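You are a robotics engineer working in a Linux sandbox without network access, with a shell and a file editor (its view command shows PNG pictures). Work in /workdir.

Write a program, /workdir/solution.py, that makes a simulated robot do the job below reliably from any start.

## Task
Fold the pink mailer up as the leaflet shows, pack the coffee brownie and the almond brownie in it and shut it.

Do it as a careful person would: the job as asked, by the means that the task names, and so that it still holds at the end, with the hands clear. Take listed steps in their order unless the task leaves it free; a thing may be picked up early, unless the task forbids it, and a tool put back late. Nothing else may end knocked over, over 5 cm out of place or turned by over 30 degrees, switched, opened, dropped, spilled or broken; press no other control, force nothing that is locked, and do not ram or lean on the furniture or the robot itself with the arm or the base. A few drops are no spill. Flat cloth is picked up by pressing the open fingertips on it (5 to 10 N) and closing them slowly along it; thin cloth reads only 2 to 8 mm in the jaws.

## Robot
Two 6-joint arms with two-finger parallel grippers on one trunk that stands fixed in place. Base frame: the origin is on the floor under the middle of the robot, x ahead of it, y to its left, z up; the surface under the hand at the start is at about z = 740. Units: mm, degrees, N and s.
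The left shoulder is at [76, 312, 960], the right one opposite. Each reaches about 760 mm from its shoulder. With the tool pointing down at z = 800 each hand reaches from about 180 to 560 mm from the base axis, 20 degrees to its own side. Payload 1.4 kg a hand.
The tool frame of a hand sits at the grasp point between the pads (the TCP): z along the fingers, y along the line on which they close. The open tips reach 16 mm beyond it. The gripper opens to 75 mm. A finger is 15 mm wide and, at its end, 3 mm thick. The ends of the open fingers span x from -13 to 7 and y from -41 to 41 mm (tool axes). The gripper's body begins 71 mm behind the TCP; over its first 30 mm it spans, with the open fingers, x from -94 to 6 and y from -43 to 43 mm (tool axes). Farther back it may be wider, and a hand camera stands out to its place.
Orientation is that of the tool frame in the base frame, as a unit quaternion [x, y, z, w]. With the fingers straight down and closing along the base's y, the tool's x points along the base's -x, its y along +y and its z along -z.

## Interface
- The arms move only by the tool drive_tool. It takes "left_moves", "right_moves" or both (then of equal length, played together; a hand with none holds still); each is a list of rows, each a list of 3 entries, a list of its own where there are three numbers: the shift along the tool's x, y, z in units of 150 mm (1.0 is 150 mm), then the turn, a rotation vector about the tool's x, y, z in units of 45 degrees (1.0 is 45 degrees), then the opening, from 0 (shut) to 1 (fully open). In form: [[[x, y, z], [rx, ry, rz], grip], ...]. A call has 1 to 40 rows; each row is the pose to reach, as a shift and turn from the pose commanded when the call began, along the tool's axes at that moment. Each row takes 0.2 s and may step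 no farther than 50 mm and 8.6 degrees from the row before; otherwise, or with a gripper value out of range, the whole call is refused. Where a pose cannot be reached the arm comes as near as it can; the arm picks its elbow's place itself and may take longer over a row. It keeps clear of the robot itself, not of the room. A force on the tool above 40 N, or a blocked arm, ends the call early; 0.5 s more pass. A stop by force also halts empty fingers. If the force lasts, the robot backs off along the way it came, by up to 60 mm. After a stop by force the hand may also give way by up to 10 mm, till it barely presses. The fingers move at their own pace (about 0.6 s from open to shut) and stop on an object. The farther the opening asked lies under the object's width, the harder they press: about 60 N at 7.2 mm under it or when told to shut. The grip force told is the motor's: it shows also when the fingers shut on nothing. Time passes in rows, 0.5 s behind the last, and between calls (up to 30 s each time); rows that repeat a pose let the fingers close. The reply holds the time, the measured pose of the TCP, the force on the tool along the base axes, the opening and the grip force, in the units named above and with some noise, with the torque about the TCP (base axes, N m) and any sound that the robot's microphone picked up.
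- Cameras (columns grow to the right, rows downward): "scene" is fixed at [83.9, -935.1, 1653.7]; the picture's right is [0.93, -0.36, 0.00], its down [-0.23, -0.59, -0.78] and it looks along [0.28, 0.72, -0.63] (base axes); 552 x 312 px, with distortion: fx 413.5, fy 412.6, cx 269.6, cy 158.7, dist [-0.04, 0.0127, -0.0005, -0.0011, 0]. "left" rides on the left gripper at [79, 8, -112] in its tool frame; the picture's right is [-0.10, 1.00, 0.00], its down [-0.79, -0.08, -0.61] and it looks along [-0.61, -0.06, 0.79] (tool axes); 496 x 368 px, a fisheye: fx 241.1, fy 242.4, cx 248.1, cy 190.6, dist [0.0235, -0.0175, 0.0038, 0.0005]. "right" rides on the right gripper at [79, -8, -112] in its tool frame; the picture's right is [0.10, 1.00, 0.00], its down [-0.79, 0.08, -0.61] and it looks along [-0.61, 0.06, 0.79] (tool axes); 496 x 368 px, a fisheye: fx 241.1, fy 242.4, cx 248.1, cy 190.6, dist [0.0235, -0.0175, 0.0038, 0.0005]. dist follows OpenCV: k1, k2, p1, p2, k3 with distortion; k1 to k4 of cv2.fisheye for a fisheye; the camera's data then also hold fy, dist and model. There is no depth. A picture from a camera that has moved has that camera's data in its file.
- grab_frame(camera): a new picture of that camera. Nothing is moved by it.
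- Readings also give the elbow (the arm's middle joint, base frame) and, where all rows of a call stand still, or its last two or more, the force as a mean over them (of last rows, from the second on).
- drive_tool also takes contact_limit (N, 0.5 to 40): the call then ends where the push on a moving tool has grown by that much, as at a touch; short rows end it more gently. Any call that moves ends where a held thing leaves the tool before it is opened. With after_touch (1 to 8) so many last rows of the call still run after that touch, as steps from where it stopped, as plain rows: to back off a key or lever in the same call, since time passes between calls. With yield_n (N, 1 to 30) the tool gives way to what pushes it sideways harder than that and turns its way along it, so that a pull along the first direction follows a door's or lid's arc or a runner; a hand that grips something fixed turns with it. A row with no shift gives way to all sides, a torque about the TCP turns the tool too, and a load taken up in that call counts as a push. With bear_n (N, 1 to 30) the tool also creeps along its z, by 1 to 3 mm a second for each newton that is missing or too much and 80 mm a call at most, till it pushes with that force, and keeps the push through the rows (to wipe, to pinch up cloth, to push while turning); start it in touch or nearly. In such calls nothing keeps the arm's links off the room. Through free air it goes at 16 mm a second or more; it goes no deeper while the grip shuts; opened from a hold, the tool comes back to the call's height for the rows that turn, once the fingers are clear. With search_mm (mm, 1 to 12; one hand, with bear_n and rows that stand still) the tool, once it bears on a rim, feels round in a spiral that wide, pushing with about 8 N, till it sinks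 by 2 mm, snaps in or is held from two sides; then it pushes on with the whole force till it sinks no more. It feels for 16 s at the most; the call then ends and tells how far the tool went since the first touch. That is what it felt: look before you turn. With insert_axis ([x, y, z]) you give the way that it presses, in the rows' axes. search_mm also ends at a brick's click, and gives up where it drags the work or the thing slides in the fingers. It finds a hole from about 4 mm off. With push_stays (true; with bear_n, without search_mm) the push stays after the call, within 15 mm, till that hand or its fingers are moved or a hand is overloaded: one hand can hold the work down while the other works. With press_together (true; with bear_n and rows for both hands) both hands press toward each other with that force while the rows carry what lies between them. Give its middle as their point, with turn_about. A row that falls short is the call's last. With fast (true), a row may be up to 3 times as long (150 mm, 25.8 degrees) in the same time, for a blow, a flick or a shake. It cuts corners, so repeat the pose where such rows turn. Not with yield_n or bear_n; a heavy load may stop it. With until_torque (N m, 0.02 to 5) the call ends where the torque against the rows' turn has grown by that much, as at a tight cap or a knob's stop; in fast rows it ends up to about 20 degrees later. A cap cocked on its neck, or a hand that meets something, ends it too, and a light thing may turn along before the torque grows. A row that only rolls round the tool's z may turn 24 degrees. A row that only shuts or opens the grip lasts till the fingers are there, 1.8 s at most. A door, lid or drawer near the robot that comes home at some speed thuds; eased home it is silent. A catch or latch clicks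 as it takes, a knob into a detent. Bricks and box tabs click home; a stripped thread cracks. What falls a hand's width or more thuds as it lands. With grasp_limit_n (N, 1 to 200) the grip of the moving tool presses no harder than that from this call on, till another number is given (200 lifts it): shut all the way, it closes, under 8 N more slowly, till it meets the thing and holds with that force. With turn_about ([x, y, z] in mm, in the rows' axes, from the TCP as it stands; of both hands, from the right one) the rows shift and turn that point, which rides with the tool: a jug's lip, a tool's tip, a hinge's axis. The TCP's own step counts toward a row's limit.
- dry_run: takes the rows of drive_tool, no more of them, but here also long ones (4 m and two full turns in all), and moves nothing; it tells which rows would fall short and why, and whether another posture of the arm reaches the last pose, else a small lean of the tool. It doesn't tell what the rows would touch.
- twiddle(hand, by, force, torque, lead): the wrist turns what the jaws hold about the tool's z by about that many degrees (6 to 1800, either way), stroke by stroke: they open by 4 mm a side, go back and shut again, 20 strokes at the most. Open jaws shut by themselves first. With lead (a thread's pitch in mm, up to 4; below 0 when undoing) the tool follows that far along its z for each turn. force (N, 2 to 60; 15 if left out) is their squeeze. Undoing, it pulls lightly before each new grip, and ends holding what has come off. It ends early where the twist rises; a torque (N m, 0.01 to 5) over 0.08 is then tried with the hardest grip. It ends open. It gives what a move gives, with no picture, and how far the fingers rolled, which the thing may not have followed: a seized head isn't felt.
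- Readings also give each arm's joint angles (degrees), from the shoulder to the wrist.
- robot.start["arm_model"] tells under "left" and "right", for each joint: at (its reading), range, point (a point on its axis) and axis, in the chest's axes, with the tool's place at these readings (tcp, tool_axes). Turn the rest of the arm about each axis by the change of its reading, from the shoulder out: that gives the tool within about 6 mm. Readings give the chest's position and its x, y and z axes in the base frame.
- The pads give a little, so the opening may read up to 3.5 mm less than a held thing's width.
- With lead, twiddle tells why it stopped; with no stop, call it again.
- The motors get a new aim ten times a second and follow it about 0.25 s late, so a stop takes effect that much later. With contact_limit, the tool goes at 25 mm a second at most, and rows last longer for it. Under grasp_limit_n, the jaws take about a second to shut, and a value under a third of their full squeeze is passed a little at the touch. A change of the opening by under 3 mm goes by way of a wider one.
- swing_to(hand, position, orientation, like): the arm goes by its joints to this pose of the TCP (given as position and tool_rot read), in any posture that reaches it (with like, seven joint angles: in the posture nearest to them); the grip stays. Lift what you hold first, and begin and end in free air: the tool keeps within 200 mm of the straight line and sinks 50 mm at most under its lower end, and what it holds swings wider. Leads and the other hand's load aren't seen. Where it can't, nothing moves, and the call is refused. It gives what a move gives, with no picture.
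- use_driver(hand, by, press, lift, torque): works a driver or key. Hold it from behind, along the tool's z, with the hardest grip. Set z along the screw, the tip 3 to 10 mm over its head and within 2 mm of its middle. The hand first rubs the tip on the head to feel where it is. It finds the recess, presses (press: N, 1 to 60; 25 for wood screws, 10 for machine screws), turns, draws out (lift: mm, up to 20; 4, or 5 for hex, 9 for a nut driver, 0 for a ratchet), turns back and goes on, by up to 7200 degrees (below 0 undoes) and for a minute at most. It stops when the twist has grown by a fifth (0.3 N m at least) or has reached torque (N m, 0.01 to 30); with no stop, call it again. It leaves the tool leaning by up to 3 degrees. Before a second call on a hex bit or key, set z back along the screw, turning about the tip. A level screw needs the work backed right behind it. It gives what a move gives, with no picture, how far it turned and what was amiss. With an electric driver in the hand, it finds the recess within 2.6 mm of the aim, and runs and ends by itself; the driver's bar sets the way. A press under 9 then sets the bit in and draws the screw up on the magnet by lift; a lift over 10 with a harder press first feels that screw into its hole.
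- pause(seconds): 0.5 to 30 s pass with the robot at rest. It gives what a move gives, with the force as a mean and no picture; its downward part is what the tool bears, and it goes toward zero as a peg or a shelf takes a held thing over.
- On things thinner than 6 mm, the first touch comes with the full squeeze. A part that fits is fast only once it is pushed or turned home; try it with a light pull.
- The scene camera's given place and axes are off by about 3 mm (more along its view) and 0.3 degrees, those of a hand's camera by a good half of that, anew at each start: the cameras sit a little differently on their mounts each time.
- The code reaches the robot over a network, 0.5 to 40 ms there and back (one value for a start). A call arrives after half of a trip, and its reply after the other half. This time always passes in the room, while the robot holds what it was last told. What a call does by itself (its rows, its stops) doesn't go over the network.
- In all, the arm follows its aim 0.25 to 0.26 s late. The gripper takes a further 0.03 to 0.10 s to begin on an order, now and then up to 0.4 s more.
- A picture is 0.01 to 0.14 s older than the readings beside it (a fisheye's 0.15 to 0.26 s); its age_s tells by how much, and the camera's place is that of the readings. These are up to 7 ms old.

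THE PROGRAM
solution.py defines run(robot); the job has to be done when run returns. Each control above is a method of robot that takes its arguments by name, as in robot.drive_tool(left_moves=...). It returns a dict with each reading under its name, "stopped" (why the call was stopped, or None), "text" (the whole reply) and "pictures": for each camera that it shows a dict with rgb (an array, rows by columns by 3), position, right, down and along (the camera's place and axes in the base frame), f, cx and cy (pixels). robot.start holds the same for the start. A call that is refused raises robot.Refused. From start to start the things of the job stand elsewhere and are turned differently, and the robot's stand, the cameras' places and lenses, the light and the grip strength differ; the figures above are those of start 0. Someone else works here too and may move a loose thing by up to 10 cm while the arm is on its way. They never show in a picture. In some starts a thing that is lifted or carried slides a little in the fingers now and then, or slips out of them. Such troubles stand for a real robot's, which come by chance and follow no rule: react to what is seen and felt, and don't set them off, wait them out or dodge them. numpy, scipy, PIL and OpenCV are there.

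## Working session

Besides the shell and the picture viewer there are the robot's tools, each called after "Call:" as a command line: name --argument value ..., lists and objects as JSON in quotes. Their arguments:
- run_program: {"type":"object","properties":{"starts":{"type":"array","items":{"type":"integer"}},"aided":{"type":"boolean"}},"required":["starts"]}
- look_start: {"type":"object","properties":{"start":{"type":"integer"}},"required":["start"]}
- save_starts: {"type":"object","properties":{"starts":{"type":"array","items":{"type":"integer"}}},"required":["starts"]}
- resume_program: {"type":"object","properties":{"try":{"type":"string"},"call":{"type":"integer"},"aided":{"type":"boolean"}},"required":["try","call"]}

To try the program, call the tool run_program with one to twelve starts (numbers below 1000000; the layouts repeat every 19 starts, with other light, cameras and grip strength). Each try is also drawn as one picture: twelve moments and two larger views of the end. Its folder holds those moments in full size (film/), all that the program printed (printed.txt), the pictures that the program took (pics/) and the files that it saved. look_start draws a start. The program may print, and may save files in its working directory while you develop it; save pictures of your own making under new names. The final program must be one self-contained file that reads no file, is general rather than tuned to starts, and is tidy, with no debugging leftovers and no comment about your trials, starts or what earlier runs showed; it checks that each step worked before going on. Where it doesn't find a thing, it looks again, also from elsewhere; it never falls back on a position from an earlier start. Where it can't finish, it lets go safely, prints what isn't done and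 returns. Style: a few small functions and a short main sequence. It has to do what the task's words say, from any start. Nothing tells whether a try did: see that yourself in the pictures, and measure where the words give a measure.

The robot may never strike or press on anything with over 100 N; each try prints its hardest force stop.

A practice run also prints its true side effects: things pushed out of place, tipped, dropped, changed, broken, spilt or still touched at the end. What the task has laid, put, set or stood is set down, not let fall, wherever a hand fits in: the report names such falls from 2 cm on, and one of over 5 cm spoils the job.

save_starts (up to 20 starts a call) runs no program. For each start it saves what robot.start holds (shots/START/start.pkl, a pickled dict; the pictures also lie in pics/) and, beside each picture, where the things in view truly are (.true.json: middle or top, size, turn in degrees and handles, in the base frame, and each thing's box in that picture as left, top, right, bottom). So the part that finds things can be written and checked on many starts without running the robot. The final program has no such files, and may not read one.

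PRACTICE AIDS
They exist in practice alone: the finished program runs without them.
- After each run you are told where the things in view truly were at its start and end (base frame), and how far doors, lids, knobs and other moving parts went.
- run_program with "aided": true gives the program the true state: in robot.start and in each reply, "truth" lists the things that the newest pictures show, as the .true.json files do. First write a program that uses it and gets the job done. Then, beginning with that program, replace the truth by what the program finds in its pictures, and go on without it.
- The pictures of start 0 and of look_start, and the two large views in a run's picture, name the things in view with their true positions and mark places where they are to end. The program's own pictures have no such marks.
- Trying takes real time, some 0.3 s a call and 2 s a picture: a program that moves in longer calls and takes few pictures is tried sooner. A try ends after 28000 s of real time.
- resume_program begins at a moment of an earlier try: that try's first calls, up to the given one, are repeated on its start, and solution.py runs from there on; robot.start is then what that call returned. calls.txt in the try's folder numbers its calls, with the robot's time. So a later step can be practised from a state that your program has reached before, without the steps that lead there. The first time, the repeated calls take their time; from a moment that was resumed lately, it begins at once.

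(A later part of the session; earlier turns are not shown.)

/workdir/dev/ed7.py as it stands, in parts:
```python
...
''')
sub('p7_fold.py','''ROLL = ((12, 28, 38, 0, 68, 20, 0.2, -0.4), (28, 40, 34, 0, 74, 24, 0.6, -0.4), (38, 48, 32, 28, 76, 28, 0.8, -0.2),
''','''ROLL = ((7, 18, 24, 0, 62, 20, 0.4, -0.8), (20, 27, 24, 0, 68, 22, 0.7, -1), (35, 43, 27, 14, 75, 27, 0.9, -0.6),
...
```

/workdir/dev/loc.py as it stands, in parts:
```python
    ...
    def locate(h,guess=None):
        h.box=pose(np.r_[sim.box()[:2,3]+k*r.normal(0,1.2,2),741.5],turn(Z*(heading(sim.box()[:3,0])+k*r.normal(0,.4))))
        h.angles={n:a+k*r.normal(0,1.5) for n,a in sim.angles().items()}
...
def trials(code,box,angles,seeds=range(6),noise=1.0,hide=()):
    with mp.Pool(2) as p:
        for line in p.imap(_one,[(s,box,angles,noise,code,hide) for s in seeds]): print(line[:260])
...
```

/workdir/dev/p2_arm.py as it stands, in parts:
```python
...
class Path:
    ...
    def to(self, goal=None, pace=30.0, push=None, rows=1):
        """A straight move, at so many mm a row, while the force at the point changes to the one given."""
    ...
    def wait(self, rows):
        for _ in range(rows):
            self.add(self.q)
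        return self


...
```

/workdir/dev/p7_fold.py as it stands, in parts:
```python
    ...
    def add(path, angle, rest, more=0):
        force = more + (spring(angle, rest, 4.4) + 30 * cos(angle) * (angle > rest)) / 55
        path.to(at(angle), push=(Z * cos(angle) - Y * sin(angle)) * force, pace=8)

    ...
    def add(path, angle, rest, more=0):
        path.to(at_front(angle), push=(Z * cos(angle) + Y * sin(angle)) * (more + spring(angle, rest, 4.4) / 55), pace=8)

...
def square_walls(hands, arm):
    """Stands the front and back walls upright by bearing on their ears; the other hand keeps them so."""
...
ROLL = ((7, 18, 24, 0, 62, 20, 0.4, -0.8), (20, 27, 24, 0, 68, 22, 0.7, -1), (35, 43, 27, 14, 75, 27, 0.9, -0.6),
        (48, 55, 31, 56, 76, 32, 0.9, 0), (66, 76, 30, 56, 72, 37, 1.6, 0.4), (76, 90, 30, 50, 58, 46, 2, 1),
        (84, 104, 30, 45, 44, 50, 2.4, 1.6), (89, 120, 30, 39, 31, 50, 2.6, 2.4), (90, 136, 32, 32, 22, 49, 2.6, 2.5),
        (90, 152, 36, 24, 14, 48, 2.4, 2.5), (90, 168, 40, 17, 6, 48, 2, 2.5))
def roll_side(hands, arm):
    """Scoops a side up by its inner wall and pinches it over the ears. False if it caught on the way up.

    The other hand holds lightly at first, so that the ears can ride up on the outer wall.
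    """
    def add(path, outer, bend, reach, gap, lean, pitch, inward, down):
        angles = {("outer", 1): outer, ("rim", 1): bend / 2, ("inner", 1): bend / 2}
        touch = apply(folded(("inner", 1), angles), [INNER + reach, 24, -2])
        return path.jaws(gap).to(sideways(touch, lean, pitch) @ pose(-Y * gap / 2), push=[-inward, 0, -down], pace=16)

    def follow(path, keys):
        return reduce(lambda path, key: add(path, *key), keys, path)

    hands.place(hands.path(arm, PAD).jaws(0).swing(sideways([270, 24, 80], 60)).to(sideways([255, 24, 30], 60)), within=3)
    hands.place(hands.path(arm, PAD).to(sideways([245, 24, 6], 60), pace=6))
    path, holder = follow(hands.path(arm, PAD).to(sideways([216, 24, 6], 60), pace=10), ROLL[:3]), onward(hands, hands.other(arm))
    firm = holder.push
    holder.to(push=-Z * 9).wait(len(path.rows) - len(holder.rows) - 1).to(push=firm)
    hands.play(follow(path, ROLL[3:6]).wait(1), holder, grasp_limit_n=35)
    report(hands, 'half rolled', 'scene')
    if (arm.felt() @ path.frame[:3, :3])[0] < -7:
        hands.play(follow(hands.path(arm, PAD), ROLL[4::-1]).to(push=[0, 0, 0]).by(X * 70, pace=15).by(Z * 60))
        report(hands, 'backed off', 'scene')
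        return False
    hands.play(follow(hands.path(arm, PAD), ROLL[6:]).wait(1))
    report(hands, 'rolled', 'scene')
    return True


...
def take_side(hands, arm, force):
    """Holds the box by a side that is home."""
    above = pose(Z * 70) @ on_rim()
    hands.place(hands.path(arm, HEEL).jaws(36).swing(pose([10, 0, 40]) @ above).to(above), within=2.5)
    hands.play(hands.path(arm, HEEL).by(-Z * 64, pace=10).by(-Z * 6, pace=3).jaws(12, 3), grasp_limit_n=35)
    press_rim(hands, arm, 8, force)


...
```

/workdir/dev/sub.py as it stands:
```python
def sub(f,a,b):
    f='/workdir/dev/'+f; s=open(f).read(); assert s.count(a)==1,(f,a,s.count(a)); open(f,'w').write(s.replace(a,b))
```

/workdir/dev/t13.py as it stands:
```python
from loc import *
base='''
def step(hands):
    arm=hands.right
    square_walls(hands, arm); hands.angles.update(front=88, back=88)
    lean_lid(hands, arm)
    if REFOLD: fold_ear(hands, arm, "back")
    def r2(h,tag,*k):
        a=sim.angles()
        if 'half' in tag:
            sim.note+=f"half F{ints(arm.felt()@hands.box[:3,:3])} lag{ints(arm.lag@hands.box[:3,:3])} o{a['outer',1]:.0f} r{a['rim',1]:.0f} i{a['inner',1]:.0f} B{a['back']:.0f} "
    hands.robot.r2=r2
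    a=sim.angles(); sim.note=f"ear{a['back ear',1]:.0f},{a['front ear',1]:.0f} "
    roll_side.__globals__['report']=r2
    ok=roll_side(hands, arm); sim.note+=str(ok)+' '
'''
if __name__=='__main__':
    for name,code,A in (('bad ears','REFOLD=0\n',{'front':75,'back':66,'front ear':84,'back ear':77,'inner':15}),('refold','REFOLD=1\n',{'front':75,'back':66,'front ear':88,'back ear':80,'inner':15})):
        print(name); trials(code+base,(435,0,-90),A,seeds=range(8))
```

```bash
cd /workdir/dev; python3 - <<'E'
from sub import sub
sub('p7_fold.py','pace=10), ROLL[:3]), onward','pace=10), ROLL[:5]), onward')
sub('p7_fold.py','len(holder.rows) - 1).to(push=firm)','len(holder.rows) - 2).to(push=firm)')
sub('p7_fold.py','follow(path, ROLL[3:6]).wait(1), holder','add(path, *ROLL[5]).wait(1), holder')
E
cat > t14.py <<'E'
from loc import *
import t13
left=t13.base.replace('arm=hands.right','arm=hands.left').replace('square_walls(hands, arm);','take_side(hands, hands.right, 13); locate(hands);').replace("',1]","',-1]")
R={(n,1):90 for n in('outer','rim','inner','front ear','back ear')}
if __name__=='__main__':
    print('bad ears'); trials('REFOLD=0\n'+t13.base,(435,0,-90),{'front':75,'back':66,'front ear':84,'back ear':77,'inner':15},seeds=range(6))
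    print('left'); trials('REFOLD=1\n'+left,(440,0,-91),{'front':86,'back':86,'front ear':85,'back ear':78,'inner':15,**R},seeds=range(6))
E
timeout 550 python3 t14.py 2>&1 | sed -E 's/R[A-Za-z]+=(90|80|100) //g; s/\|[^|]*$//' | cut -c1-250
```

```text
bad ears
0: ear77,83 half F(-3,2,-3) lag(4,4,-3) o90 r20 i53 B88 True F=90 B=87 lid=-6 Rrim=42 Rinner=124 LFE=82 LBE=76 Lwing=-3 Linner=13 | moved -1,3,0   t37 limit1 
1: ear79,81 half F(-3,3,-3) lag(3,4,-2) o90 r20 i58 B88 True F=90 B=88 lid=-7 Rrim=43 Rinner=124 LFE=81 LBE=77 Lwing=-3 Louter=4 Linner=12 | moved 1,6,1   t36  
2: ear77,85 half F(-3,2,-3) lag(5,4,-5) o90 r20 i50 B88 True F=90 B=87 lid=-6 Rrim=41 Rinner=124 LFE=85 LBE=79 Lwing=-3 Linner=10 | moved -1,4,1   t37 limit0 
3: ear76,81 half F(-7,3,-4) lag(-9,-5,-3) o41 r26 i96 B87 True F=89 B=88 lid=-10 RFE=154 RBE=89 Router=81 Rinner=110 LFE=70 LBE=94 Lwing=-5 Louter=11 Linner=13 | moved -3,31,14   t38  
4: ear77,82 half F(-3,2,-3) lag(3,4,-3) o90 r20 i50 B89 True F=88 B=89 lid=-7 Rrim=41 Rinner=124 LFE=81 LBE=81 Linner=12 | moved -1,6,2   t36  
5: ear77,82 half F(-3,2,-3) lag(3,4,-3) o90 r21 i54 B88 True F=89 B=88 lid=-8 Rrim=43 Rinner=124 LFE=77 LBE=76 Linner=17 | moved 0,3,1   t36  
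left
0: ear78,85 half F(2,2,-3) lag(-7,6,-4) o90 r20 i49 B86 True F=86 B=86 lid=-8 Rrim=81 LFE=90 LBE=90 Louter=90 Lrim=42 Linner=123 | moved 4,6,-3 LOCK  t47  
1: ear81,85 half F(2,2,-2) lag(-7,6,-3) o90 r22 i52 B86 True F=86 B=86 lid=-10 Rrim=81 LFE=90 LBE=90 Louter=90 Lrim=44 Linner=123 | moved 4,7,-3 LOCK  t47  
2: ear79,86 half F(2,2,-2) lag(-6,4,-4) o90 r20 i48 B85 True F=85 B=85 lid=-8 RFE=89 RBE=89 Rrim=74 LFE=90 LBE=90 Louter=90 Lrim=41 Linner=123 | moved 7,9,-4 LOCK  t47  
3: ear80,83 half F(3,2,-3) lag(-4,3,-4) o90 r21 i45 B86 True F=86 B=86 lid=-9 Rrim=81 Rinner=99 LFE=90 LBE=90 Louter=90 Lrim=40 Linner=124 | moved 6,4,-2 LOCK  t47  
4: ear78,86 half F(2,2,-3) lag(-8,6,-5) o90 r20 i51 B86 True F=86 B=86 lid=-9 LFE=90 LBE=90 Louter=90 Lrim=40 Linner=125 | moved 4,7,-3 LOCK  t45  
5: ear78,84 half F(1,2,-3) lag(-9,6,-5) o89 r19 i49 B86 True F=86 B=86 lid=-7 Rrim=81 Rinner=99 LFE=90 LBE=90 Louter=90 Lrim=40 Linner=124 | moved 6,7,-4 LOCK  t45  
```

```bash
cd /workdir; ls dev; wc -l dev/p*.py; ls runs | tail -15
```

```text
a_balls.py
a_err.py
a_fric.py
a_grip.py
a_ident.py
a_outl.py
a_views.py
all.py
balls.py
bot0.py
cam.py
chain.py
draw.py
dry.py
e1.py
e10.py
e11.py
e12.py
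e13.py
e14.py
e15.py
e16.py
e17.py
e18.py
e19.py
e2.py
e20.py
e21.py
e22.py
e23.py
e24.py
e25.py
e26.py
e3.py
e4.py
e5.py
e6.py
e7.py
e8.py
e9.py
e_ident.py
e_views.py
ed1.py
ed2.py
ed3.py
ed4.py
ed5.py
ed6.py
ed7.py
f.sh
fits.py
g.sh
geo.py
harness.py
kin.py
last.sh
loc.py
log.sh
mk.py
mkset.py
mont.py
old_p6.txt
old_p7.txt
old_seat.txt
outl0.py
p1_math.py
p2_arm.py
p3_cam.py
p4_model.py
p5_see.py
p6_moves.py
p6z_look.py
p7_fold.py
p8_pack.py
p9_lid.py
p9z_main.py
pics.py
rect0.py
sec.sh
sim.py
spheres.py
steps.py
sub.py
t1.py
t10.py
t11.py
t12.py
t13.py
t14.py
t2.py
t3.py
t4.py
t5.py
t6.py
t7.py
t8.py
t9.py
t_arm.py
util.py
  100 dev/p1_math.py
  317 dev/p2_arm.py
   48 dev/p3_cam.py
   80 dev/p4_model.py
  164 dev/p5_see.py
   67 dev/p6_moves.py
  163 dev/p6z_look.py
  274 dev/p7_fold.py
  138 dev/p8_pack.py
  106 dev/p9_lid.py
  144 dev/p9z_main.py
   13 dev/pics.py
 1614 total
048_start9
049_start0
049_start12
049_start13
049_start16
049_start18
049_start2
049_start3
049_start5
049_start6
049_start7
049_start8
049_start9
050_start18
051_start13
```

```bash
cd /workdir; cat dev/p1_math.py dev/p2_arm.py dev/p3_cam.py
```

```text
"""Folds the mailer blank into a box, packs both brownies and shuts the lid. Units: mm, degrees, N."""
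import re
from contextlib import suppress
from functools import reduce

import cv2
import numpy as np
from scipy.spatial.transform import Rotation

X, Y, Z = np.eye(3)


class NotDone(Exception):
    """A step of the job could not be finished."""


class Bumped(NotDone):
    """A move was cut short by a force, or it did not feel as it should."""


# ---------------------------------------------------------------- poses

def unit(v):
    v = np.asarray(v, float)
    return v / np.linalg.norm(v)


def sin(degrees):
    return np.sin(np.radians(degrees))


def cos(degrees):
    return np.cos(np.radians(degrees))


def heading(v):
    return np.degrees(np.arctan2(v[1], v[0]))


def wrap(degrees):
    return (degrees + 180) % 360 - 180


def turn(vector):
    """The rotation matrix of a rotation vector."""
    return cv2.Rodrigues(np.radians(np.asarray(vector, float)))[0]


def turn_of(R):
    return Rotation.from_matrix(R).as_rotvec(degrees=True)


def pose(p=(0, 0, 0), R=None):
    T = np.eye(4)
    T[:3, 3] = p
    if R is not None:
        T[:3, :3] = R
    return T


def nudge(x):
    return pose(x[:3], turn(x[3:6]))


def inv(T):
    return pose(-T[:3, :3].T @ T[:3, 3], T[:3, :3].T)


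def apply(T, p):
    return np.asarray(p, float) @ T[:3, :3].T + T[:3, 3]


def hinge(point, vector):
    R = turn(vector)
    return pose(np.asarray(point, float) - R @ np.asarray(point, float), R)


def apart(A, B):
    """The shift and the turn that lead from pose A to pose B."""
    return np.r_[B[:3, 3] - A[:3, 3], turn_of(B[:3, :3] @ A[:3, :3].T)]


def between(A, B, share):
    d = share * apart(A, B)
    return pose(A[:3, 3] + d[:3], turn(d[3:]) @ A[:3, :3])


def facing(along, camera):
    """The tool's orientation with the fingers along one direction and the camera's side towards another."""
    z = unit(along)
    x = unit(np.asarray(camera, float) - z * np.dot(camera, z))
    return np.column_stack([x, np.cross(z, x), z])


def slopes(function, x, step=0.01):
    """A function's value and its derivatives."""
    value = function(x)
    return value, np.array([(function(x + step * e) - value) / step for e in np.eye(len(x))]).T


# ---------------------------------------------------------------- arms

SHOULDER, UPPER, FORE, CRANK, WRIST = 20.0, 264.0, 252.25, 13.772, 73.8
WRIST_IN_TOOL = np.array([-44.0, 0.0, -166.55])
TIP = np.array([0.0, 0.0, 16.0])
LOW = np.array([-148, -88, 2, -88, 2, -118]) + 3.0
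HIGH = np.array([173, 118, 175, 88, 178, 118]) - 3.0
FRICTION = np.array([0.25, 0.95, 0.75, 0.55, 0.55, 0.55])
STIFFNESS = np.array([80, 80, 80, 10, 10, 10]) * 1000 * np.pi / 180
ERROR_SPREAD = np.r_[[2.5] * 6, 15, 15, 5, 0.7, 0.7, 0.7, 1.2, 1.2, 1.2, 0.2, 0.2, 0.2, 0.3, 0.3, 0.3, [0.15] * 6]
FLIP = np.diag([-1.0, 1.0, -1.0])
ROBOT = pose([0, 0, 741.5], turn(Z * -90))


def loads(q):
    """The shares of their greatest weight that the three pitch joints bear."""
    hand = 1.7 * sin(q[1] + q[2] + q[3])
    fore = hand + 5.2 * sin(q[1] + q[2] - CRANK)
    return np.array([(fore + 8.5 * sin(q[1])) / 12, fore / 6, hand / 1.7])


class Arm:
    """One arm: its kinematics, the errors of its readings and what it was last told."""

    def __init__(self, start, name):
        self.name, self.side = name, 1 if name == "right" else -1
        chest = pose(start["chest position"], Rotation.from_matrix(np.array(start["chest axes"]).T).as_matrix())
        self.base = chest @ pose([60, -300 * self.side, 0])
        self.mirror = np.diag([1.0, self.side, 1.0, 1.0])
        self.error = np.zeros(len(ERROR_SPREAD))
        self.sights = []
        self.lead, self.drag, self.push, self.grip = np.zeros(6), np.zeros((2, 6)), np.zeros(3), 1.0
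        self.command, self.point = None, TIP
        self.read(start)
        self.q, self.mount = self.angles, inv(self.reading) @ Camera(start["pictures"][name]).pose

    def read(self, reply):
        self.reading = pose(reply[self.name + "_position"], Rotation.from_quat(reply[self.name + "_tool_rot"]).as_matrix())
        self.angles = self.inverse(self.reading)
        self.gap = reply[self.name + "_finger_gap"]
        self.force = np.array(reply[self.name + "_contact_force"])

    def rest(self):
        self.command, self.q, self.lead, self.push = self.reading, self.angles, np.zeros(6), np.zeros(3)

    def forward(self, q):
        pitch, fore = q[1] + q[2] + q[3] - 180, q[1] + q[2] - CRANK
        out = SHOULDER + UPPER * sin(q[1]) + FORE * sin(fore) - WRIST * sin(pitch)
        up = UPPER * cos(q[1]) + FORE * cos(fore) - WRIST * cos(pitch)
        R = turn(Z * q[0]) @ turn(Y * pitch) @ turn(X * (90 - q[4])) @ turn(Z * -q[5]) @ FLIP
        T = pose(np.array([out * cos(q[0]), out * sin(q[0]), up]) - R @ WRIST_IN_TOOL, R)
        return self.base @ self.mirror @ T @ self.mirror

    def inverse(self, T):
        """The joint angles for a pose as it is read; they may lie beyond the limits."""
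        T = self.mirror @ inv(self.base) @ T @ self.mirror
        wrist = apply(T, WRIST_IN_TOOL)
        swing = heading(wrist)
        M = turn(Z * -swing) @ T[:3, :3] @ FLIP
        pitch, lean = np.degrees([np.arctan2(M[0, 2], M[2, 2]), np.arcsin(np.clip(-M[1, 2], -1, 1))])
        out = np.hypot(*wrist[:2]) - SHOULDER + WRIST * sin(pitch)
        up = wrist[2] + WRIST * cos(pitch)
        bend = np.degrees(np.arccos(np.clip((out ** 2 + up ** 2 - UPPER ** 2 - FORE ** 2) / (2 * UPPER * FORE), -1, 1)))
        raised = heading([up, out]) - heading([UPPER + FORE * cos(bend), FORE * sin(bend)])
        elbow = bend + CRANK
        return np.array([swing, raised, elbow, pitch + 180 - raised - elbow, 90 - lean, -heading([M[1, 1], M[1, 0]])])

    def slack(self, q, lead, error):
        return error[:6] + np.r_[0, error[18:21] * loads(q), 0, 0] + error[21:27] * lead

    def truly(self, q, lead=None, error=None):
        """Where the tool really is when the joints read q."""
        error = self.error if error is None else error
        slack = self.slack(q, self.lead if lead is None else lead, error)
        return self.base @ nudge(error[6:12]) @ inv(self.base) @ self.forward(q + slack)

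    def joints_for(self, T):
        """The readings at which the tool really is at this pose."""
        q = self.inverse(self.base @ inv(nudge(self.error[6:12])) @ inv(self.base) @ T)
        return q - self.slack(q, self.lead, self.error)

    def room(self, T):
        """By how many degrees the joints stay within their limits at this pose."""
        q = self.joints_for(T)
        return min((q - LOW).min(), (HIGH - q).min(), q[2] - CRANK - 8)

    @property
    def aim(self):
        return self.truly(self.q)

    @property
    def place(self):
        return self.truly(self.angles)

    @property
    def lag(self):
        return apply(self.aim, self.point) - apply(self.place, self.point)

    def felt(self):
        """The force with which the tool pushes, by how far it has stayed behind its aim."""
        J = slopes(lambda q: apply(self.forward(q), self.point), self.q)[1]
        return self.push + np.linalg.solve(J @ np.diag(180 / np.pi / STIFFNESS) @ J.T, self.lag)

    def camera_pose(self, q, lead, error):
        return self.truly(q, lead, error) @ self.mount @ nudge(error[12:18])

    def calibrate(self, seen, spread):
        """Fits the errors of the readings to the camera poses that were seen, if this new one agrees with the others."""
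        def misfit(x):
            rows = [weight @ apart(np.eye(4), inv(T) @ self.camera_pose(q, lead, x)) for q, lead, T, weight in sights]
            return np.concatenate(rows + [x / ERROR_SPREAD])

        sights, error = self.sights + [(self.angles, self.lead, seen, np.linalg.cholesky(np.linalg.inv(spread)).T)], self.error
        for _ in range(3):
            value, J = slopes(misfit, error)
            error = error - np.linalg.lstsq(J, value, rcond=None)[0]
        self.misfit = (misfit(error) ** 2).sum()
        if self.misfit < 30 + 20 * len(sights):
            self.sights, self.error = sights, error

    def row(self, q, grip, push, point):
        """The next commanded pose: it leads the joints by their friction and by the force that is asked."""
        self.lead = np.clip(self.lead + (q - self.q) / 0.15, -1, 1)
        self.q, self.grip, self.push, self.point = q, grip, push, point
        told = q + self.lead * FRICTION * np.r_[1, 0.6 + 0.7 * loads(q)[0], 1, 1, 1, 1]
        told = told + (self.drag[0] * (1 - self.lead) + self.drag[1] * (1 + self.lead)) / 2
        if push.any():
            told = told + slopes(lambda a: apply(self.forward(a), point), q)[1].T @ push * 180 / np.pi / STIFFNESS
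        return self.forward(np.clip(told, LOW - 2, HIGH + 2))

    def learn(self, moved):
        """Takes what is left of a free move as friction, and leads each joint towards its aim again."""
        short = self.q - self.angles
        for j in np.flatnonzero((moved * self.lead > 0.1) | (short * self.lead > 0.1)):
            if abs(self.lead[j]) > 0.9:
                way = int(self.lead[j] > 0)
                self.drag[way, j] = np.clip(self.drag[way, j] + 0.8 * short[j], -1, 1)
        self.lead = np.where(abs(short) > 0.2, np.sign(short), self.lead)


def spot(p, lean=(0, 0), camera=-90):
    """A fingertip's pose: its place, how far the hand leans towards x and y, and the heading of the camera's side."""
    along = -np.r_[np.tan(np.radians(lean)), 1]
    return pose(p, facing(along, [cos(camera), sin(camera), 0]))


class Path:
    """The rows of one arm, from where it was last sent.

    They are given as poses of a point of the tool in a frame whose x points to the arm's own side.
    """

    def __init__(self, arm, frame=ROBOT, tip=TIP):
        self.arm, self.rows, self.q, self.grip = arm, [], arm.q, arm.grip
        self.frame, self.tool = frame @ np.diag([arm.side, 1, 1, 1]), pose(-np.asarray(tip, float)) @ arm.mirror
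        self.T, self.push = self.local(arm.aim), arm.push @ self.frame[:3, :3]

    def local(self, T):
        return inv(self.frame) @ T @ inv(self.tool)

    def joints(self, T):
        return self.arm.joints_for(self.frame @ T @ self.tool)

    def room(self, T):
        return self.arm.room(self.frame @ T @ self.tool)

    def add(self, q):
        self.q = np.clip(q, LOW, HIGH)
        self.rows.append((self.q, self.grip, self.frame[:3, :3] @ self.push, inv(self.tool)[:3, 3]))

    def to(self, goal=None, pace=30.0, push=None, rows=1):
        """A straight move, at so many mm a row, while the force at the point changes to the one given."""
        start, first = self.T, self.push
        goal = start if goal is None else goal
        push = first if push is None else np.asarray(push, float)
        d = apart(start, goal)
        n = int(np.ceil(max(rows, np.linalg.norm(d[:3]) / pace, np.linalg.norm(d[3:]) / min(6, pace / 2.5),
                            np.linalg.norm(push - first) / 3) - 1e-6))
        for i in range(1, n + 1):
            self.push = first + (push - first) * i / n
            self.add(self.joints(between(start, goal, i / n)))
        self.T = goal
        return self

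    def by(self, shift, **how):
        return self.to(pose(shift) @ self.T, **how)

    def swing(self, goal):
        """A move by the joints, which never sinks under its lower end."""
        first, last = self.q, np.clip(self.joints(goal), LOW, HIGH)
        trail = [self.arm.truly(first + (last - first) * s) for s in np.linspace(0, 1, 9)]
        steps = np.array([apart(a, b) for a, b in zip(trail, trail[1:])]).reshape(8, 2, 3)
        n = int(8 * (np.linalg.norm(steps, axis=2) / [34, 6]).max()) + 1
        for i in range(1, n + 1):
            T = self.local(self.arm.truly(first + (last - first) * i / n))
            T[2, 3] = max(T[2, 3], min(self.T[2, 3], goal[2, 3]))
            self.add(self.joints(T))
        self.T = goal
        return self

    def jaws(self, gap, rows=0):
        self.grip = float(np.clip(gap / 75, 0, 1))
        return self.wait(rows)

    def wait(self, rows):
        for _ in range(rows):
            self.add(self.q)
        return self


class Hands:
    """Both arms, the calls that move them, and what is known of the things on the table."""

    def __init__(self, robot):
        self.robot, self.heard = robot, ""
        self.both = self.left, self.right = Arm(robot.start, "left"), Arm(robot.start, "right")
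        self.box, self.angles, self.locked = None, dict.fromkeys(PANELS, 0), set()
        self.brownies, self.far, self.station = {}, None, None

    def path(self, arm, tip=TIP):
        return Path(arm, self.box, tip)

    def other(self, arm):
        return self.left if arm is self.right else self.right

    def nearest(self, p):
        return self.right if p[1] < 0 else self.left

    def heed(self, reply):
        self.reply = reply
        self.heard += " ".join(re.findall("heard: (.*)", reply["text"]))
        for arm in self.both:
            arm.read(reply)

    def anchor(self, arm):
        """Sends an arm to where it is, so that its commanded pose is known again."""
        arm.command = arm.reading
        self.heed(self.robot.swing_to(hand=arm.name, position=arm.command[:3, 3].tolist(),
                                      orientation=Rotation.from_matrix(arm.command[:3, :3]).as_quat().tolist()))

    def send(self, rows, **options):
        """Drives through the first of these poses in one call; gives the ones that are left."""
        arms, steps = list(rows[0]), []
        for arm in arms:
            if arm.command is None:
                self.anchor(arm)
        last = {arm: arm.command for arm in arms}
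        for row in rows:
            n = int((np.linalg.norm([apart(last[arm], row[arm][0]).reshape(2, 3) for arm in arms], axis=2) / [47, 7]).max()) + 1
            steps += [{arm: (between(last[arm], row[arm][0], k / n), row[arm][1]) for arm in arms} for k in range(1, n + 1)]
            last = {arm: row[arm][0] for arm in arms}
        moves, count = {arm.name + "_moves": [] for arm in arms}, 0
        while count < min(40, len(steps)) and all(not m or np.linalg.norm(m[-1][1]) < 2.3 for m in moves.values()):
            for arm, (T, grip) in steps[count].items():
                D = inv(arm.command) @ T
                moves[arm.name + "_moves"].append([(D[:3, 3] / 150).tolist(), (turn_of(D[:3, :3]) / 45).tolist(), grip])
            count += 1
        self.heed(self.robot.drive_tool(**moves, **options))
        stopped = self.reply["stopped"] or ""
        unheld = re.search(r"row (\d+).*left the tool", stopped)
        if unheld:
            idle = {arm: (arm.command, arm.grip) for arm in self.both if arm.command is not None}
            for arm in self.both:
                arm.command = arm.reading
            return [{**idle, **row} for row in steps[min(int(unheld[1]), len(steps) - 1):]]
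        if stopped:
            for arm in self.both:
                arm.rest()
            raise Bumped(stopped)
        for arm in arms:
            arm.command = None if "out of reach" in self.reply["text"] else steps[count - 1][arm][0]
        return steps[count:]

    def play(self, *paths, **options):
        """Runs the paths side by side."""
        count = max(len(path.rows) for path in paths)
        for path in paths:
            path.wait(count - len(path.rows))
        rows = [{path.arm: (path.arm.row(*path.rows[i]), path.rows[i][1]) for path in paths} for i in range(count)]
        while rows:
            rows = self.send(rows, **options)

    def place(self, *paths, within=1.5):
        """Runs free moves and corrects their ends by the readings."""
        for _ in range(4):
            before = [path.arm.angles for path in paths]
            self.play(*[path.wait(2) for path in paths])
            off = [path.arm for path in paths if np.linalg.norm(apart(path.arm.place, path.arm.aim)[:3]) > within]
            for path, angles in zip(paths, before):
                lead = path.arm.lead
                path.arm.learn(path.arm.angles - angles)
                if path.arm not in off:
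                    path.arm.lead = lead
            if not off:
                break
            paths = [Path(arm) for arm in off]

    def settle(self):
        """Waits till both hands stand still, as pictures are older than the readings."""
        for _ in range(5):
            before = [arm.reading for arm in self.both]
            self.heed(self.robot.pause(seconds=0.5))
            if max(np.linalg.norm(apart(T, arm.reading) * [1, 1, 1, 4, 4, 4]) for T, arm in zip(before, self.both)) < 2:
                break

    def look(self, arm=None):
        """A picture from an arm's camera, with the pose at which it really is; else from the scene camera."""
        name = arm.name if arm else "scene"
        if arm:
            self.settle()
        camera = Camera(self.robot.grab_frame(camera=name)["pictures"][name])
        if arm:
            arm.angles = arm.inverse(camera.pose @ inv(arm.mount))
            camera.pose = arm.camera_pose(arm.angles, arm.lead, arm.error)
        return camera


# ---------------------------------------------------------------- cameras

class Camera:
    """A picture with its lens, its pose (x right, y down, z along the view) and the colours that matter."""

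    def __init__(self, picture):
        self.focal = np.array([picture["f"], picture.get("fy", picture["f"])], float)
        self.centre = np.array([picture["cx"], picture["cy"]], float)
        self.dist = np.array(picture.get("dist", np.zeros(5)), float)
        self.fisheye = picture.get("model") == "fisheye"
        axes = np.column_stack([picture["right"], picture["down"], picture["along"]])
        self.pose = pose(picture["position"], Rotation.from_matrix(axes).as_matrix())
        rgb = cv2.GaussianBlur(np.float32(picture["rgb"]), (0, 0), 0.7)
        red, green, blue = cv2.split(np.log(rgb + 12))
        self.lit = np.clip((rgb.max(2) / np.float32(np.percentile(rgb.max(2), 90)) - 0.27) / 0.15, 0, 1)
        self.light, self.pink, self.yellow = green, red + blue - 2 * green, green - blue
        wood = (self.lit > 0.9) & (self.yellow > np.percentile(self.yellow[self.lit > 0.9], 75))
        self.pink -= np.median(self.pink[wood])
        self.yellow -= np.median(self.yellow[wood])
        glare = np.clip((rgb[..., 0] - 235) / 15, 0, 1)
        self.card = np.clip((self.pink + 0.1 * glare - 0.27) / 0.1, -1, 1) * self.lit

    def pixels(self, p):
        """Pixels of points given in the camera's own frame."""
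        k, r = self.dist, np.hypot(p[..., 0], p[..., 1]) + 1e-9
        theta = np.minimum(np.arctan2(r, p[..., 2]), 1.4 if self.fisheye else 1.1)
        if self.fisheye:
            t2 = theta ** 2
            xy = p[..., :2] * (theta * (1 + t2 * (k[0] + t2 * (k[1] + t2 * (k[2] + t2 * k[3])))) / r)[..., None]
        else:
            x, y, r2 = p[..., 0] * np.tan(theta) / r, p[..., 1] * np.tan(theta) / r, np.tan(theta) ** 2
            g = 1 + r2 * (k[0] + r2 * (k[1] + r2 * k[4]))
            xy = np.stack([x * g + 2 * k[2] * x * y + k[3] * (r2 + 2 * x * x),
                           y * g + 2 * k[3] * x * y + k[2] * (r2 + 2 * y * y)], -1)
        return xy * self.focal + self.centre

    def project(self, points):
        return self.pixels(apply(inv(self.pose), points))

    def plan(self, image, xs, ys, level):
        """An image as seen from above, a row for each y."""
        return sample(image, self.project(np.dstack([*np.meshgrid(xs, ys), np.full((len(ys), len(xs)), level)])))


def sample(image, pixels):
    return cv2.remap(np.float32(image), np.float32(pixels), None, cv2.INTER_LINEAR)
```

```bash
cd /workdir; cat dev/p4_model.py dev/p5_see.py dev/p6_moves.py
```

```text
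# ---------------------------------------------------------------- the mailer
# Its frame: x to the right, y towards the lid, z up, from the middle of the floor's card.

TABLE, CARD = 740.0, 3.0
SIDE, END, HEIGHT = 98.3, 61.5, 63.0
EAR, RIM, INNER, LID, WING = 94.8, 161.5, 168.1, 244.2, 87.0


def mirrored(half):
    return half + [(-x, y) for x, y in half[::-1]]


def panels():
    """Each panel's parent, a point and the axis of its crease, and its outline in the flat blank."""
    notch = [(0, -114.8), (7.1, -117.5), (10.5, -124.5)]
    parts = {"floor": (None, None, None, mirrored([(SIDE, -END), (SIDE, END)])),
             "front": ("floor", (0, -END), -X, mirrored(notch + [(EAR, -124.5), (EAR, -END)])),
             "back": ("floor", (0, END), X, mirrored([(EAR, END), (EAR, END + HEIGHT)])),
             "lid": ("back", (0, END + HEIGHT), X, mirrored([(WING, END + HEIGHT), (WING, LID)])),
             "tuck": ("lid", (0, LID), X, mirrored([(82.8, LID), (82.8, 284), (77, 295), (67, 301)]))}
    ear = [(EAR, 64), (153.2, 64), (153.2, 107.5), (128, 121.2), (EAR, 123.5)]
    wing = [(WING, 126), (107.5, 132.8), (126.3, 152), (141.7, 176.5), (141.7, 220), (WING, 238)]
    inner = [(INNER, 59.3), (230.4, 56.8), (230.4, 44), (233.2, 43), (233.2, 22), (230.4, 21)]
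    for s in (1, -1):
        def part(parent, x, outline, flip=1):
            return parent, (s * x, 0), -s * Y, [(s * u, flip * v) for u, v in outline][::s * flip]

        parts["front ear", s] = part("front", EAR, ear, -1)
        parts["back ear", s] = part("back", EAR, ear)
        parts["wing", s] = part("lid", WING, wing)
        parts["outer", s] = part("floor", SIDE, [(SIDE, -END), (RIM, -END), (RIM, END), (SIDE, END)])
        parts["rim", s] = part(("outer", s), RIM, [(RIM, -59.6), (INNER, -59.3), (INNER, 59.3), (RIM, 59.6)])
        parts["inner", s] = part(("rim", s), INNER, [(u, -v) for u, v in inner] + inner[::-1])
    return parts


PANELS = panels()


def folded(name, angles):
    """Takes points of a panel from the flat blank to where these angles put them."""
    parent, point, axis, _ = PANELS[name]
    if parent is None:
        return np.eye(4)
    return folded(parent, angles) @ hinge((*point, 0), axis * angles.get(name, 0))


def border(name, step):
    """Points all round a panel of the flat blank, and the outward directions there."""
    corners = np.pad(PANELS[name][3], ((0, 0), (0, 1)))
    return np.array([(a + (b - a) * share, unit(np.cross(b - a, Z))) for a, b in zip(corners, np.roll(corners, -1, 0)) if (a != b).any()
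                     for share in np.linspace(0, 1, int(np.linalg.norm(b - a) / step) + 1, endpoint=False)]).transpose(1, 0, 2)


def cut_edge():
    """Points along the flat blank's outer edge, and the outward directions there."""
    def on_card(p):
        return any(cv2.pointPolygonTest(np.float32(outline), tuple(p[:2]), False) >= 0 for *_, outline in PANELS.values())

    return np.array([(p + Z * CARD / 2, out) for name in PANELS for p, out in zip(*border(name, 3))
                     if not (on_card(p + out) or on_card(p + 5 * out))]).transpose(1, 0, 2)


BORDERS = {name: border(name, 30)[0] for name in PANELS}
OUTLINE, OUTWARD = cut_edge()
CONTENTS = np.array([(u, v, z) for u in (-66, 66) for v in (-46, 52) for z in (5, 22)])


def shape(box, angles):
    """The borders of all panels in the base frame."""
    poses = {None: box}
    for name, (parent, point, axis, _) in PANELS.items():
        poses[name] = poses[parent] @ hinge((*point, 0), axis * angles.get(name, 0)) if parent else box
    return [apply(poses[name], BORDERS[name]) for name in PANELS]


def lying(x, y, yaw):
    return pose([x, y, TABLE + CARD / 2], turn(Z * yaw))


# ---------------------------------------------------------------- seeing

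def stencil(outlines, yaw, step):
    """A kernel that averages a plan view over these outlines."""
    half = int(max(np.linalg.norm(outline, axis=1).max() for outline in outlines) / step) + 2
    kernel = np.zeros((2 * half + 1, 2 * half + 1), np.uint8)
    for outline in outlines:
        cv2.fillPoly(kernel, [np.int32(16 * (outline @ turn(Z * yaw)[:2, :2].T / step + half))], 1, cv2.LINE_8, 4)
    return np.float32(kernel / kernel.sum())


def best_match(rate, xs, ys, yaws):
    """The best of the marks that a function gives for each yaw to all places of a plan view, and its pose."""
    marks = np.array([rate(yaw) for yaw in yaws])
    k, j, i = np.unravel_index(marks.argmax(), marks.shape)
    return marks.max(), lying(xs[i], ys[j], yaws[k])


def find_blank(camera):
    """The flat blank's rough pose, or None."""
    xs, ys = np.arange(-100, 900, 8), np.arange(-700, 700, 8)
    plan, outlines = camera.plan(camera.card, xs, ys, TABLE + CARD), [points[:, :2] for points in BORDERS.values()]
    mark, box = best_match(lambda yaw: cv2.filter2D(plan, -1, stencil(outlines, yaw, 8)), xs, ys, np.arange(0, 360, 4))
    return box if mark > 0.55 else None


def find_leaflet(camera, box):
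    """The x at which the bare table ends beyond the flat blank."""
    xs, ys = np.arange(box[0, 3], 1000, 2), np.arange(-100, 101, 10)
    other = camera.plan(camera.pink - camera.yellow > 0.22, xs, ys, TABLE)
    blank_end = apply(box, OUTLINE)[:, 0].max()
    other[:, xs < blank_end] = 0
    other[:, -40:] = 1
    lasting = cv2.blur(other, (30, 1), anchor=(0, 0))
    return np.percentile(xs[((other > 0.5) & (lasting > 0.8)).argmax(1)], 30)


def rectangle(left, right, low, high):
    return np.array([(left, low), (right, low), (right, high), (left, high)])


WRAPPER = rectangle(-50, 50, -18, 18)
AROUND = [rectangle(-50, 50, 22, 30), rectangle(-50, 50, -30, -22), rectangle(55, 63, -18, 18), rectangle(-63, -55, -18, 18)]


def find_brownie(camera, name, near, reach, far):
    """A brownie's pose within reach of a place: where its wrapper stands out on all four sides. None if nowhere."""
    if name == "almond":
        colour = np.clip(-0.4 * camera.yellow - 0.7 * camera.pink, -0.1, 0.4)
    else:
        colour = 0.6 * camera.light - camera.yellow - 3 * np.maximum(abs(camera.pink - 0.08) - 0.14, 0)
    bare = (camera.lit > 0.9) & (camera.yellow > -0.2) & (abs(camera.pink) < 0.15)

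    def search(near, reach, step, yaws):
        def mean(image, outline, yaw):
            return cv2.filter2D(image, -1, stencil([outline], yaw, step))

        def rate(yaw):
            sides = [mean(around, side, yaw) for side in AROUND]
            return mean(inside, WRAPPER, yaw) - 0.7 * np.max(sides, 0) - 0.3 * np.mean(sides, 0) - unlikely

        xs, ys = (np.arange(middle - reach - 70, middle + reach + 71, step) for middle in near[:2])
        plan, wood, card = (camera.plan(image, xs, ys, TABLE + 19) for image in (colour, bare, camera.card > 0.5))
        weighted, wood, card = (cv2.blur(image, (180 // step, 180 // step)) for image in (plan * wood, wood, card))
        around = np.maximum(plan, weighted / (wood + 1e-3) - 0.08)
        inside = cv2.morphologyEx(plan, cv2.MORPH_CLOSE, np.ones((10 // step | 1,) * 2))
        unlikely = 2 * np.maximum(0.5 - wood - card, 0) + (xs > far - 45) + (np.hypot(xs - near[0], ys[:, None] - near[1]) > reach)
        return best_match(rate, xs, ys, yaws)

    _, found = search(near, reach, 3, np.arange(0, 180, 10))
    mark, found = search(found[:, 3], 9, 1, heading(found[:, 0]) + np.arange(-9, 10, 1.5))
    note('mark', round(float(mark), 2))
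    return found if mark > (0.14 if camera.fisheye and reach > 200 else 0.09) else None


def silhouette(camera, borders, contents):
    mask = np.zeros(camera.card.shape, np.uint8)
    pixels = np.int32(16 * camera.project(np.vstack(borders)))
    for part in np.split(pixels, np.cumsum([len(points) for points in borders[:-1]])):
        cv2.fillPoly(mask, [part], 1, cv2.LINE_8, 4)
    return cv2.fillConvexPoly(mask, cv2.convexHull(np.int32(camera.project(contents))), 0)


def climb(rate, x, moves, steps):
    """Goes uphill along these moves, in ever finer steps."""
    best = rate(x)
    for step in steps:
        before = None
        while best != before:
            before = best
            for move in [sign * step * move for move in moves for sign in (1, -1)]:
                while (mark := rate(x + move)) > best:
                    best, x = mark, x + move
    return x


def fit_mailer(cameras, box, angles, unsure=(), locked=()):
    """The mailer's pose and angles whose silhouettes cover the most pink; the share of pink in them, and its area.

    Angles that are neither flat nor locked are refined; those that are unsure are tried over their whole range.
    """
    names = [name for name in PANELS if (angles[name] or name in unsure) and name not in locked]
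    first = np.array([*box[:2, 3], heading(box[:, 0]), *[angles[name] for name in names]], float)
    moves = dict(zip(["x", "y", "yaw", *names], np.diag([1, 1, 0.5] + [1.5] * len(names))))
    if "back" in moves and "lid" in moves:
        moves["slant"] = moves["back"] - moves["lid"]

    def masks(x):
        borders = shape(lying(*x[:3]), {**angles, **dict(zip(names, x[3:]))})
        return [silhouette(camera, borders, apply(lying(*x[:3]), CONTENTS * ("front" in locked))) for camera in cameras]

    def rate(x):
        covered = sum(cv2.mean(camera.card, mask)[0] * cv2.countNonZero(mask) for camera, mask in zip(cameras, masks(x)))
        return covered - 3 * np.abs(x - first)[3:].sum() - 1000 * np.maximum(-8 - x[3:], 0).sum()

    x = first
    for _ in range(2):
        x = climb(rate, x, list(moves.values())[:3], (16, 4))
        for name in [name for name in names if name in unsure]:
            x = max([x] + [x + moves[name] / 1.5 * (angle - x[3 + names.index(name)]) for angle in range(0, 121, 6)], key=rate)
    x = climb(rate, x, moves.values(), (4, 2, 1, 0.5))
    inside = np.concatenate([camera.card[mask > 0] for camera, mask in zip(cameras, masks(x))])
    return lying(*x[:3]), {**angles, **dict(zip(names, x[3:]))}, inside.sum() / max(abs(inside).sum(), 2000), inside.sum()


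def find_edges(camera, points, outward, reach):
    """Where the pink ends, near these points of the camera's frame: pixels, and which were found."""
    px = camera.pixels(points)
    normal = camera.pixels(points + outward) - px
    normal /= np.linalg.norm(normal, axis=1)[:, None] + 1e-9
    d = np.arange(-reach - 3, reach + 3.01, 0.5)
    line = px[:, None] + d[None, :, None] * normal[:, None]
    pink, lit = sample(camera.pink, line), sample(camera.lit, line)
    fall = (pink[:, 4:-8] - pink[:, 8:-4]) * (np.minimum(lit[:, :-12], lit[:, 12:]) > 0.5)
    k, i = fall[:, 1:-1].argmax(1) + 1, np.arange(len(px))
    a, b, c = fall[i, k - 1], fall[i, k], fall[i, k + 1]
    shift = d[6:-6][k] + 0.25 * np.clip((a - c) / (a - 2 * b + c - 1e-9), -2, 2)
    return px + shift[:, None] * normal, b > 0.12


def fit_blank(camera, seen):
    """The flat blank's pose in the camera's frame and its covariance; None where too few edges agree."""
    def covered(x):
        spots = apply(nudge(x) @ seen, OUTLINE - 8 * OUTWARD)
        return sample(camera.card, camera.pixels(spots)[:, None]).sum() - 0.1 * (x[3:] ** 2).sum()

    seen = nudge(climb(covered, np.zeros(6), np.diag([3, 3, 0, 1, 1, 1]), (4, 2, 1))) @ seen
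    along = np.cross(Z, OUTWARD)
    for reach in (20, 14, 8, 4, 3):
        points = apply(seen, OUTLINE)
        tangent = camera.pixels(points + along @ seen[:3, :3].T) - camera.pixels(points)
        target, found = find_edges(camera, points, OUTWARD @ seen[:3, :3].T, reach)
        normal = (tangent[:, ::-1] * [1, -1] / (np.linalg.norm(tangent, axis=1)[:, None] + 1e-9))[found]
        for _ in range(5):
            miss, J = slopes(lambda x: ((camera.pixels(apply(nudge(x) @ seen, OUTLINE[found])) - target[found]) * normal).sum(1), np.zeros(6))
            weight = 1 / (1 + (miss / (0.3 + reach / 8)) ** 2)
            firm = (J.T * weight) @ J + np.diag([1, 1, 1, 10, 10, 10]) * (0.3 if reach > 10 else 1e-3)
            seen = nudge(-np.linalg.solve(firm, (J.T * weight) @ miss)) @ seen
    note(f'{(abs(miss) < 0.8).sum()}/{found.sum()}')
    if (abs(miss) < 0.8).sum() < max(200, 0.7 * found.sum()):
        return None
    return seen, 8 * np.linalg.inv(firm) + np.diag([0.4, 0.4, 0.4, 0.1, 0.1, 0.1]) ** 2


# ---------------------------------------------------------------- moves

PAD, CORNER, TOE, SLOPE, CHISEL, HEEL = np.array([(-2.0, 0, 16), (4, 0, 16), (-8, 0, 16), (-41, 0, -26), (4, 20, 16), (6, 0, -71)])
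ENDS = {"front": -1, "back": 1}


def leaning(p, lean, towards=0, roll=0):
    """A fingertip's pose: the hand leans towards a heading, and so does its camera unless the hand is rolled."""
    return pose(p, turn(Z * towards) @ turn(Y * lean) @ turn(Z * roll) @ np.diag([1.0, -1, -1]))


def hold(hands, arm, p, lean, towards, gap=45, force=17, level=1.5):
    """Presses the card down under both fingertips; the push stays."""
    down = leaning((*p, level), lean, towards)
    above = pose(-down[:3, 2] * 40 + Z * 70) @ down
    hands.place(hands.path(arm, CORNER).jaws(gap).swing(above).to(pose(Z * 25) @ down).to(pose(Z * 8) @ down, pace=9))
    hands.play(hands.path(arm, CORNER).to(down, pace=1.5).to(push=-Z * force).wait(1))


def onward(hands, arm):
    """A path for the same point of the tool as the last one."""
    return hands.path(arm, arm.point * [1, arm.side, 1])


def lift_off(hands, arm, up=90):
    return onward(hands, arm).to(push=[0, 0, 0]).by(Z * up)


def withdraw(hands):
    """Lets go, and draws the hands that are low back along their fingers and up."""
    paths = [Path(arm).jaws(arm.gap + 14, 3).to(push=[0, 0, 0]) for arm in hands.both if arm.place[2, 3] < TABLE + 215]
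    if paths:
        hands.play(*[path.by(-path.T[:3, 2] * 60, pace=15).by(Z * 50) for path in paths])


class Span:
    """A pinch that lifts a flat flap: one fingertip stands in its crease, the other takes its edge, and the hand rolls."""

    def __init__(self, hands, arm, crease, inward, camera, width, lean=0):
        self.hands, self.arm, self.inward, self.width = hands, arm, inward, width
        self.start = spot((*crease, 0), lean * np.array([cos(camera), sin(camera)]), camera)
        self.x = 4 if lean else -2

    def path(self, gap):
        return self.hands.path(self.arm, [self.x, np.sign(self.start[:3, 1] @ self.inward) * gap / 2, 16])

    def at(self, roll, inside, up):
        return pose(self.start[:3, 3] + self.inward * inside + Z * up, turn(np.cross(Z, self.inward) * roll) @ self.start[:3, :3])

    def lift(self, top):
        hands, width, inside = self.hands, self.width, (72 - self.width) / 2 - 1.5
        hands.place(self.path(72).jaws(72).swing(self.at(-2, inside, 76)).to(self.at(-2, inside, 6)))
        hands.play(self.path(72).to(self.at(-2, inside, 1), pace=1.2).to(push=-Z * 9).wait(1))
        hands.play(self.path(72).jaws(width + 1, 3).to(push=-Z * 18).jaws(width - 6, 4), grasp_limit_n=20)
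        report(hands, 'squeezed')
        hands.play(self.path(width).to(self.at(top, -1.5, 1), push=-Z * 11 / sin(top), pace=6).wait(1))
        report(hands, f'roll {top}', self.arm.name)

    def drop(self, roll, gap=72):
        hands = self.hands
        hands.play(self.path(self.width).to(self.at(roll, -1.5, 1), pace=6).wait(1))
        hands.play(self.path(gap).jaws(gap, 3))
        path = self.path(gap).to(push=[0, 0, 0])
        hands.play(path.by(-path.T[:3, 2] * 45, pace=12))
        report(hands, 'opened', self.arm.name)
```

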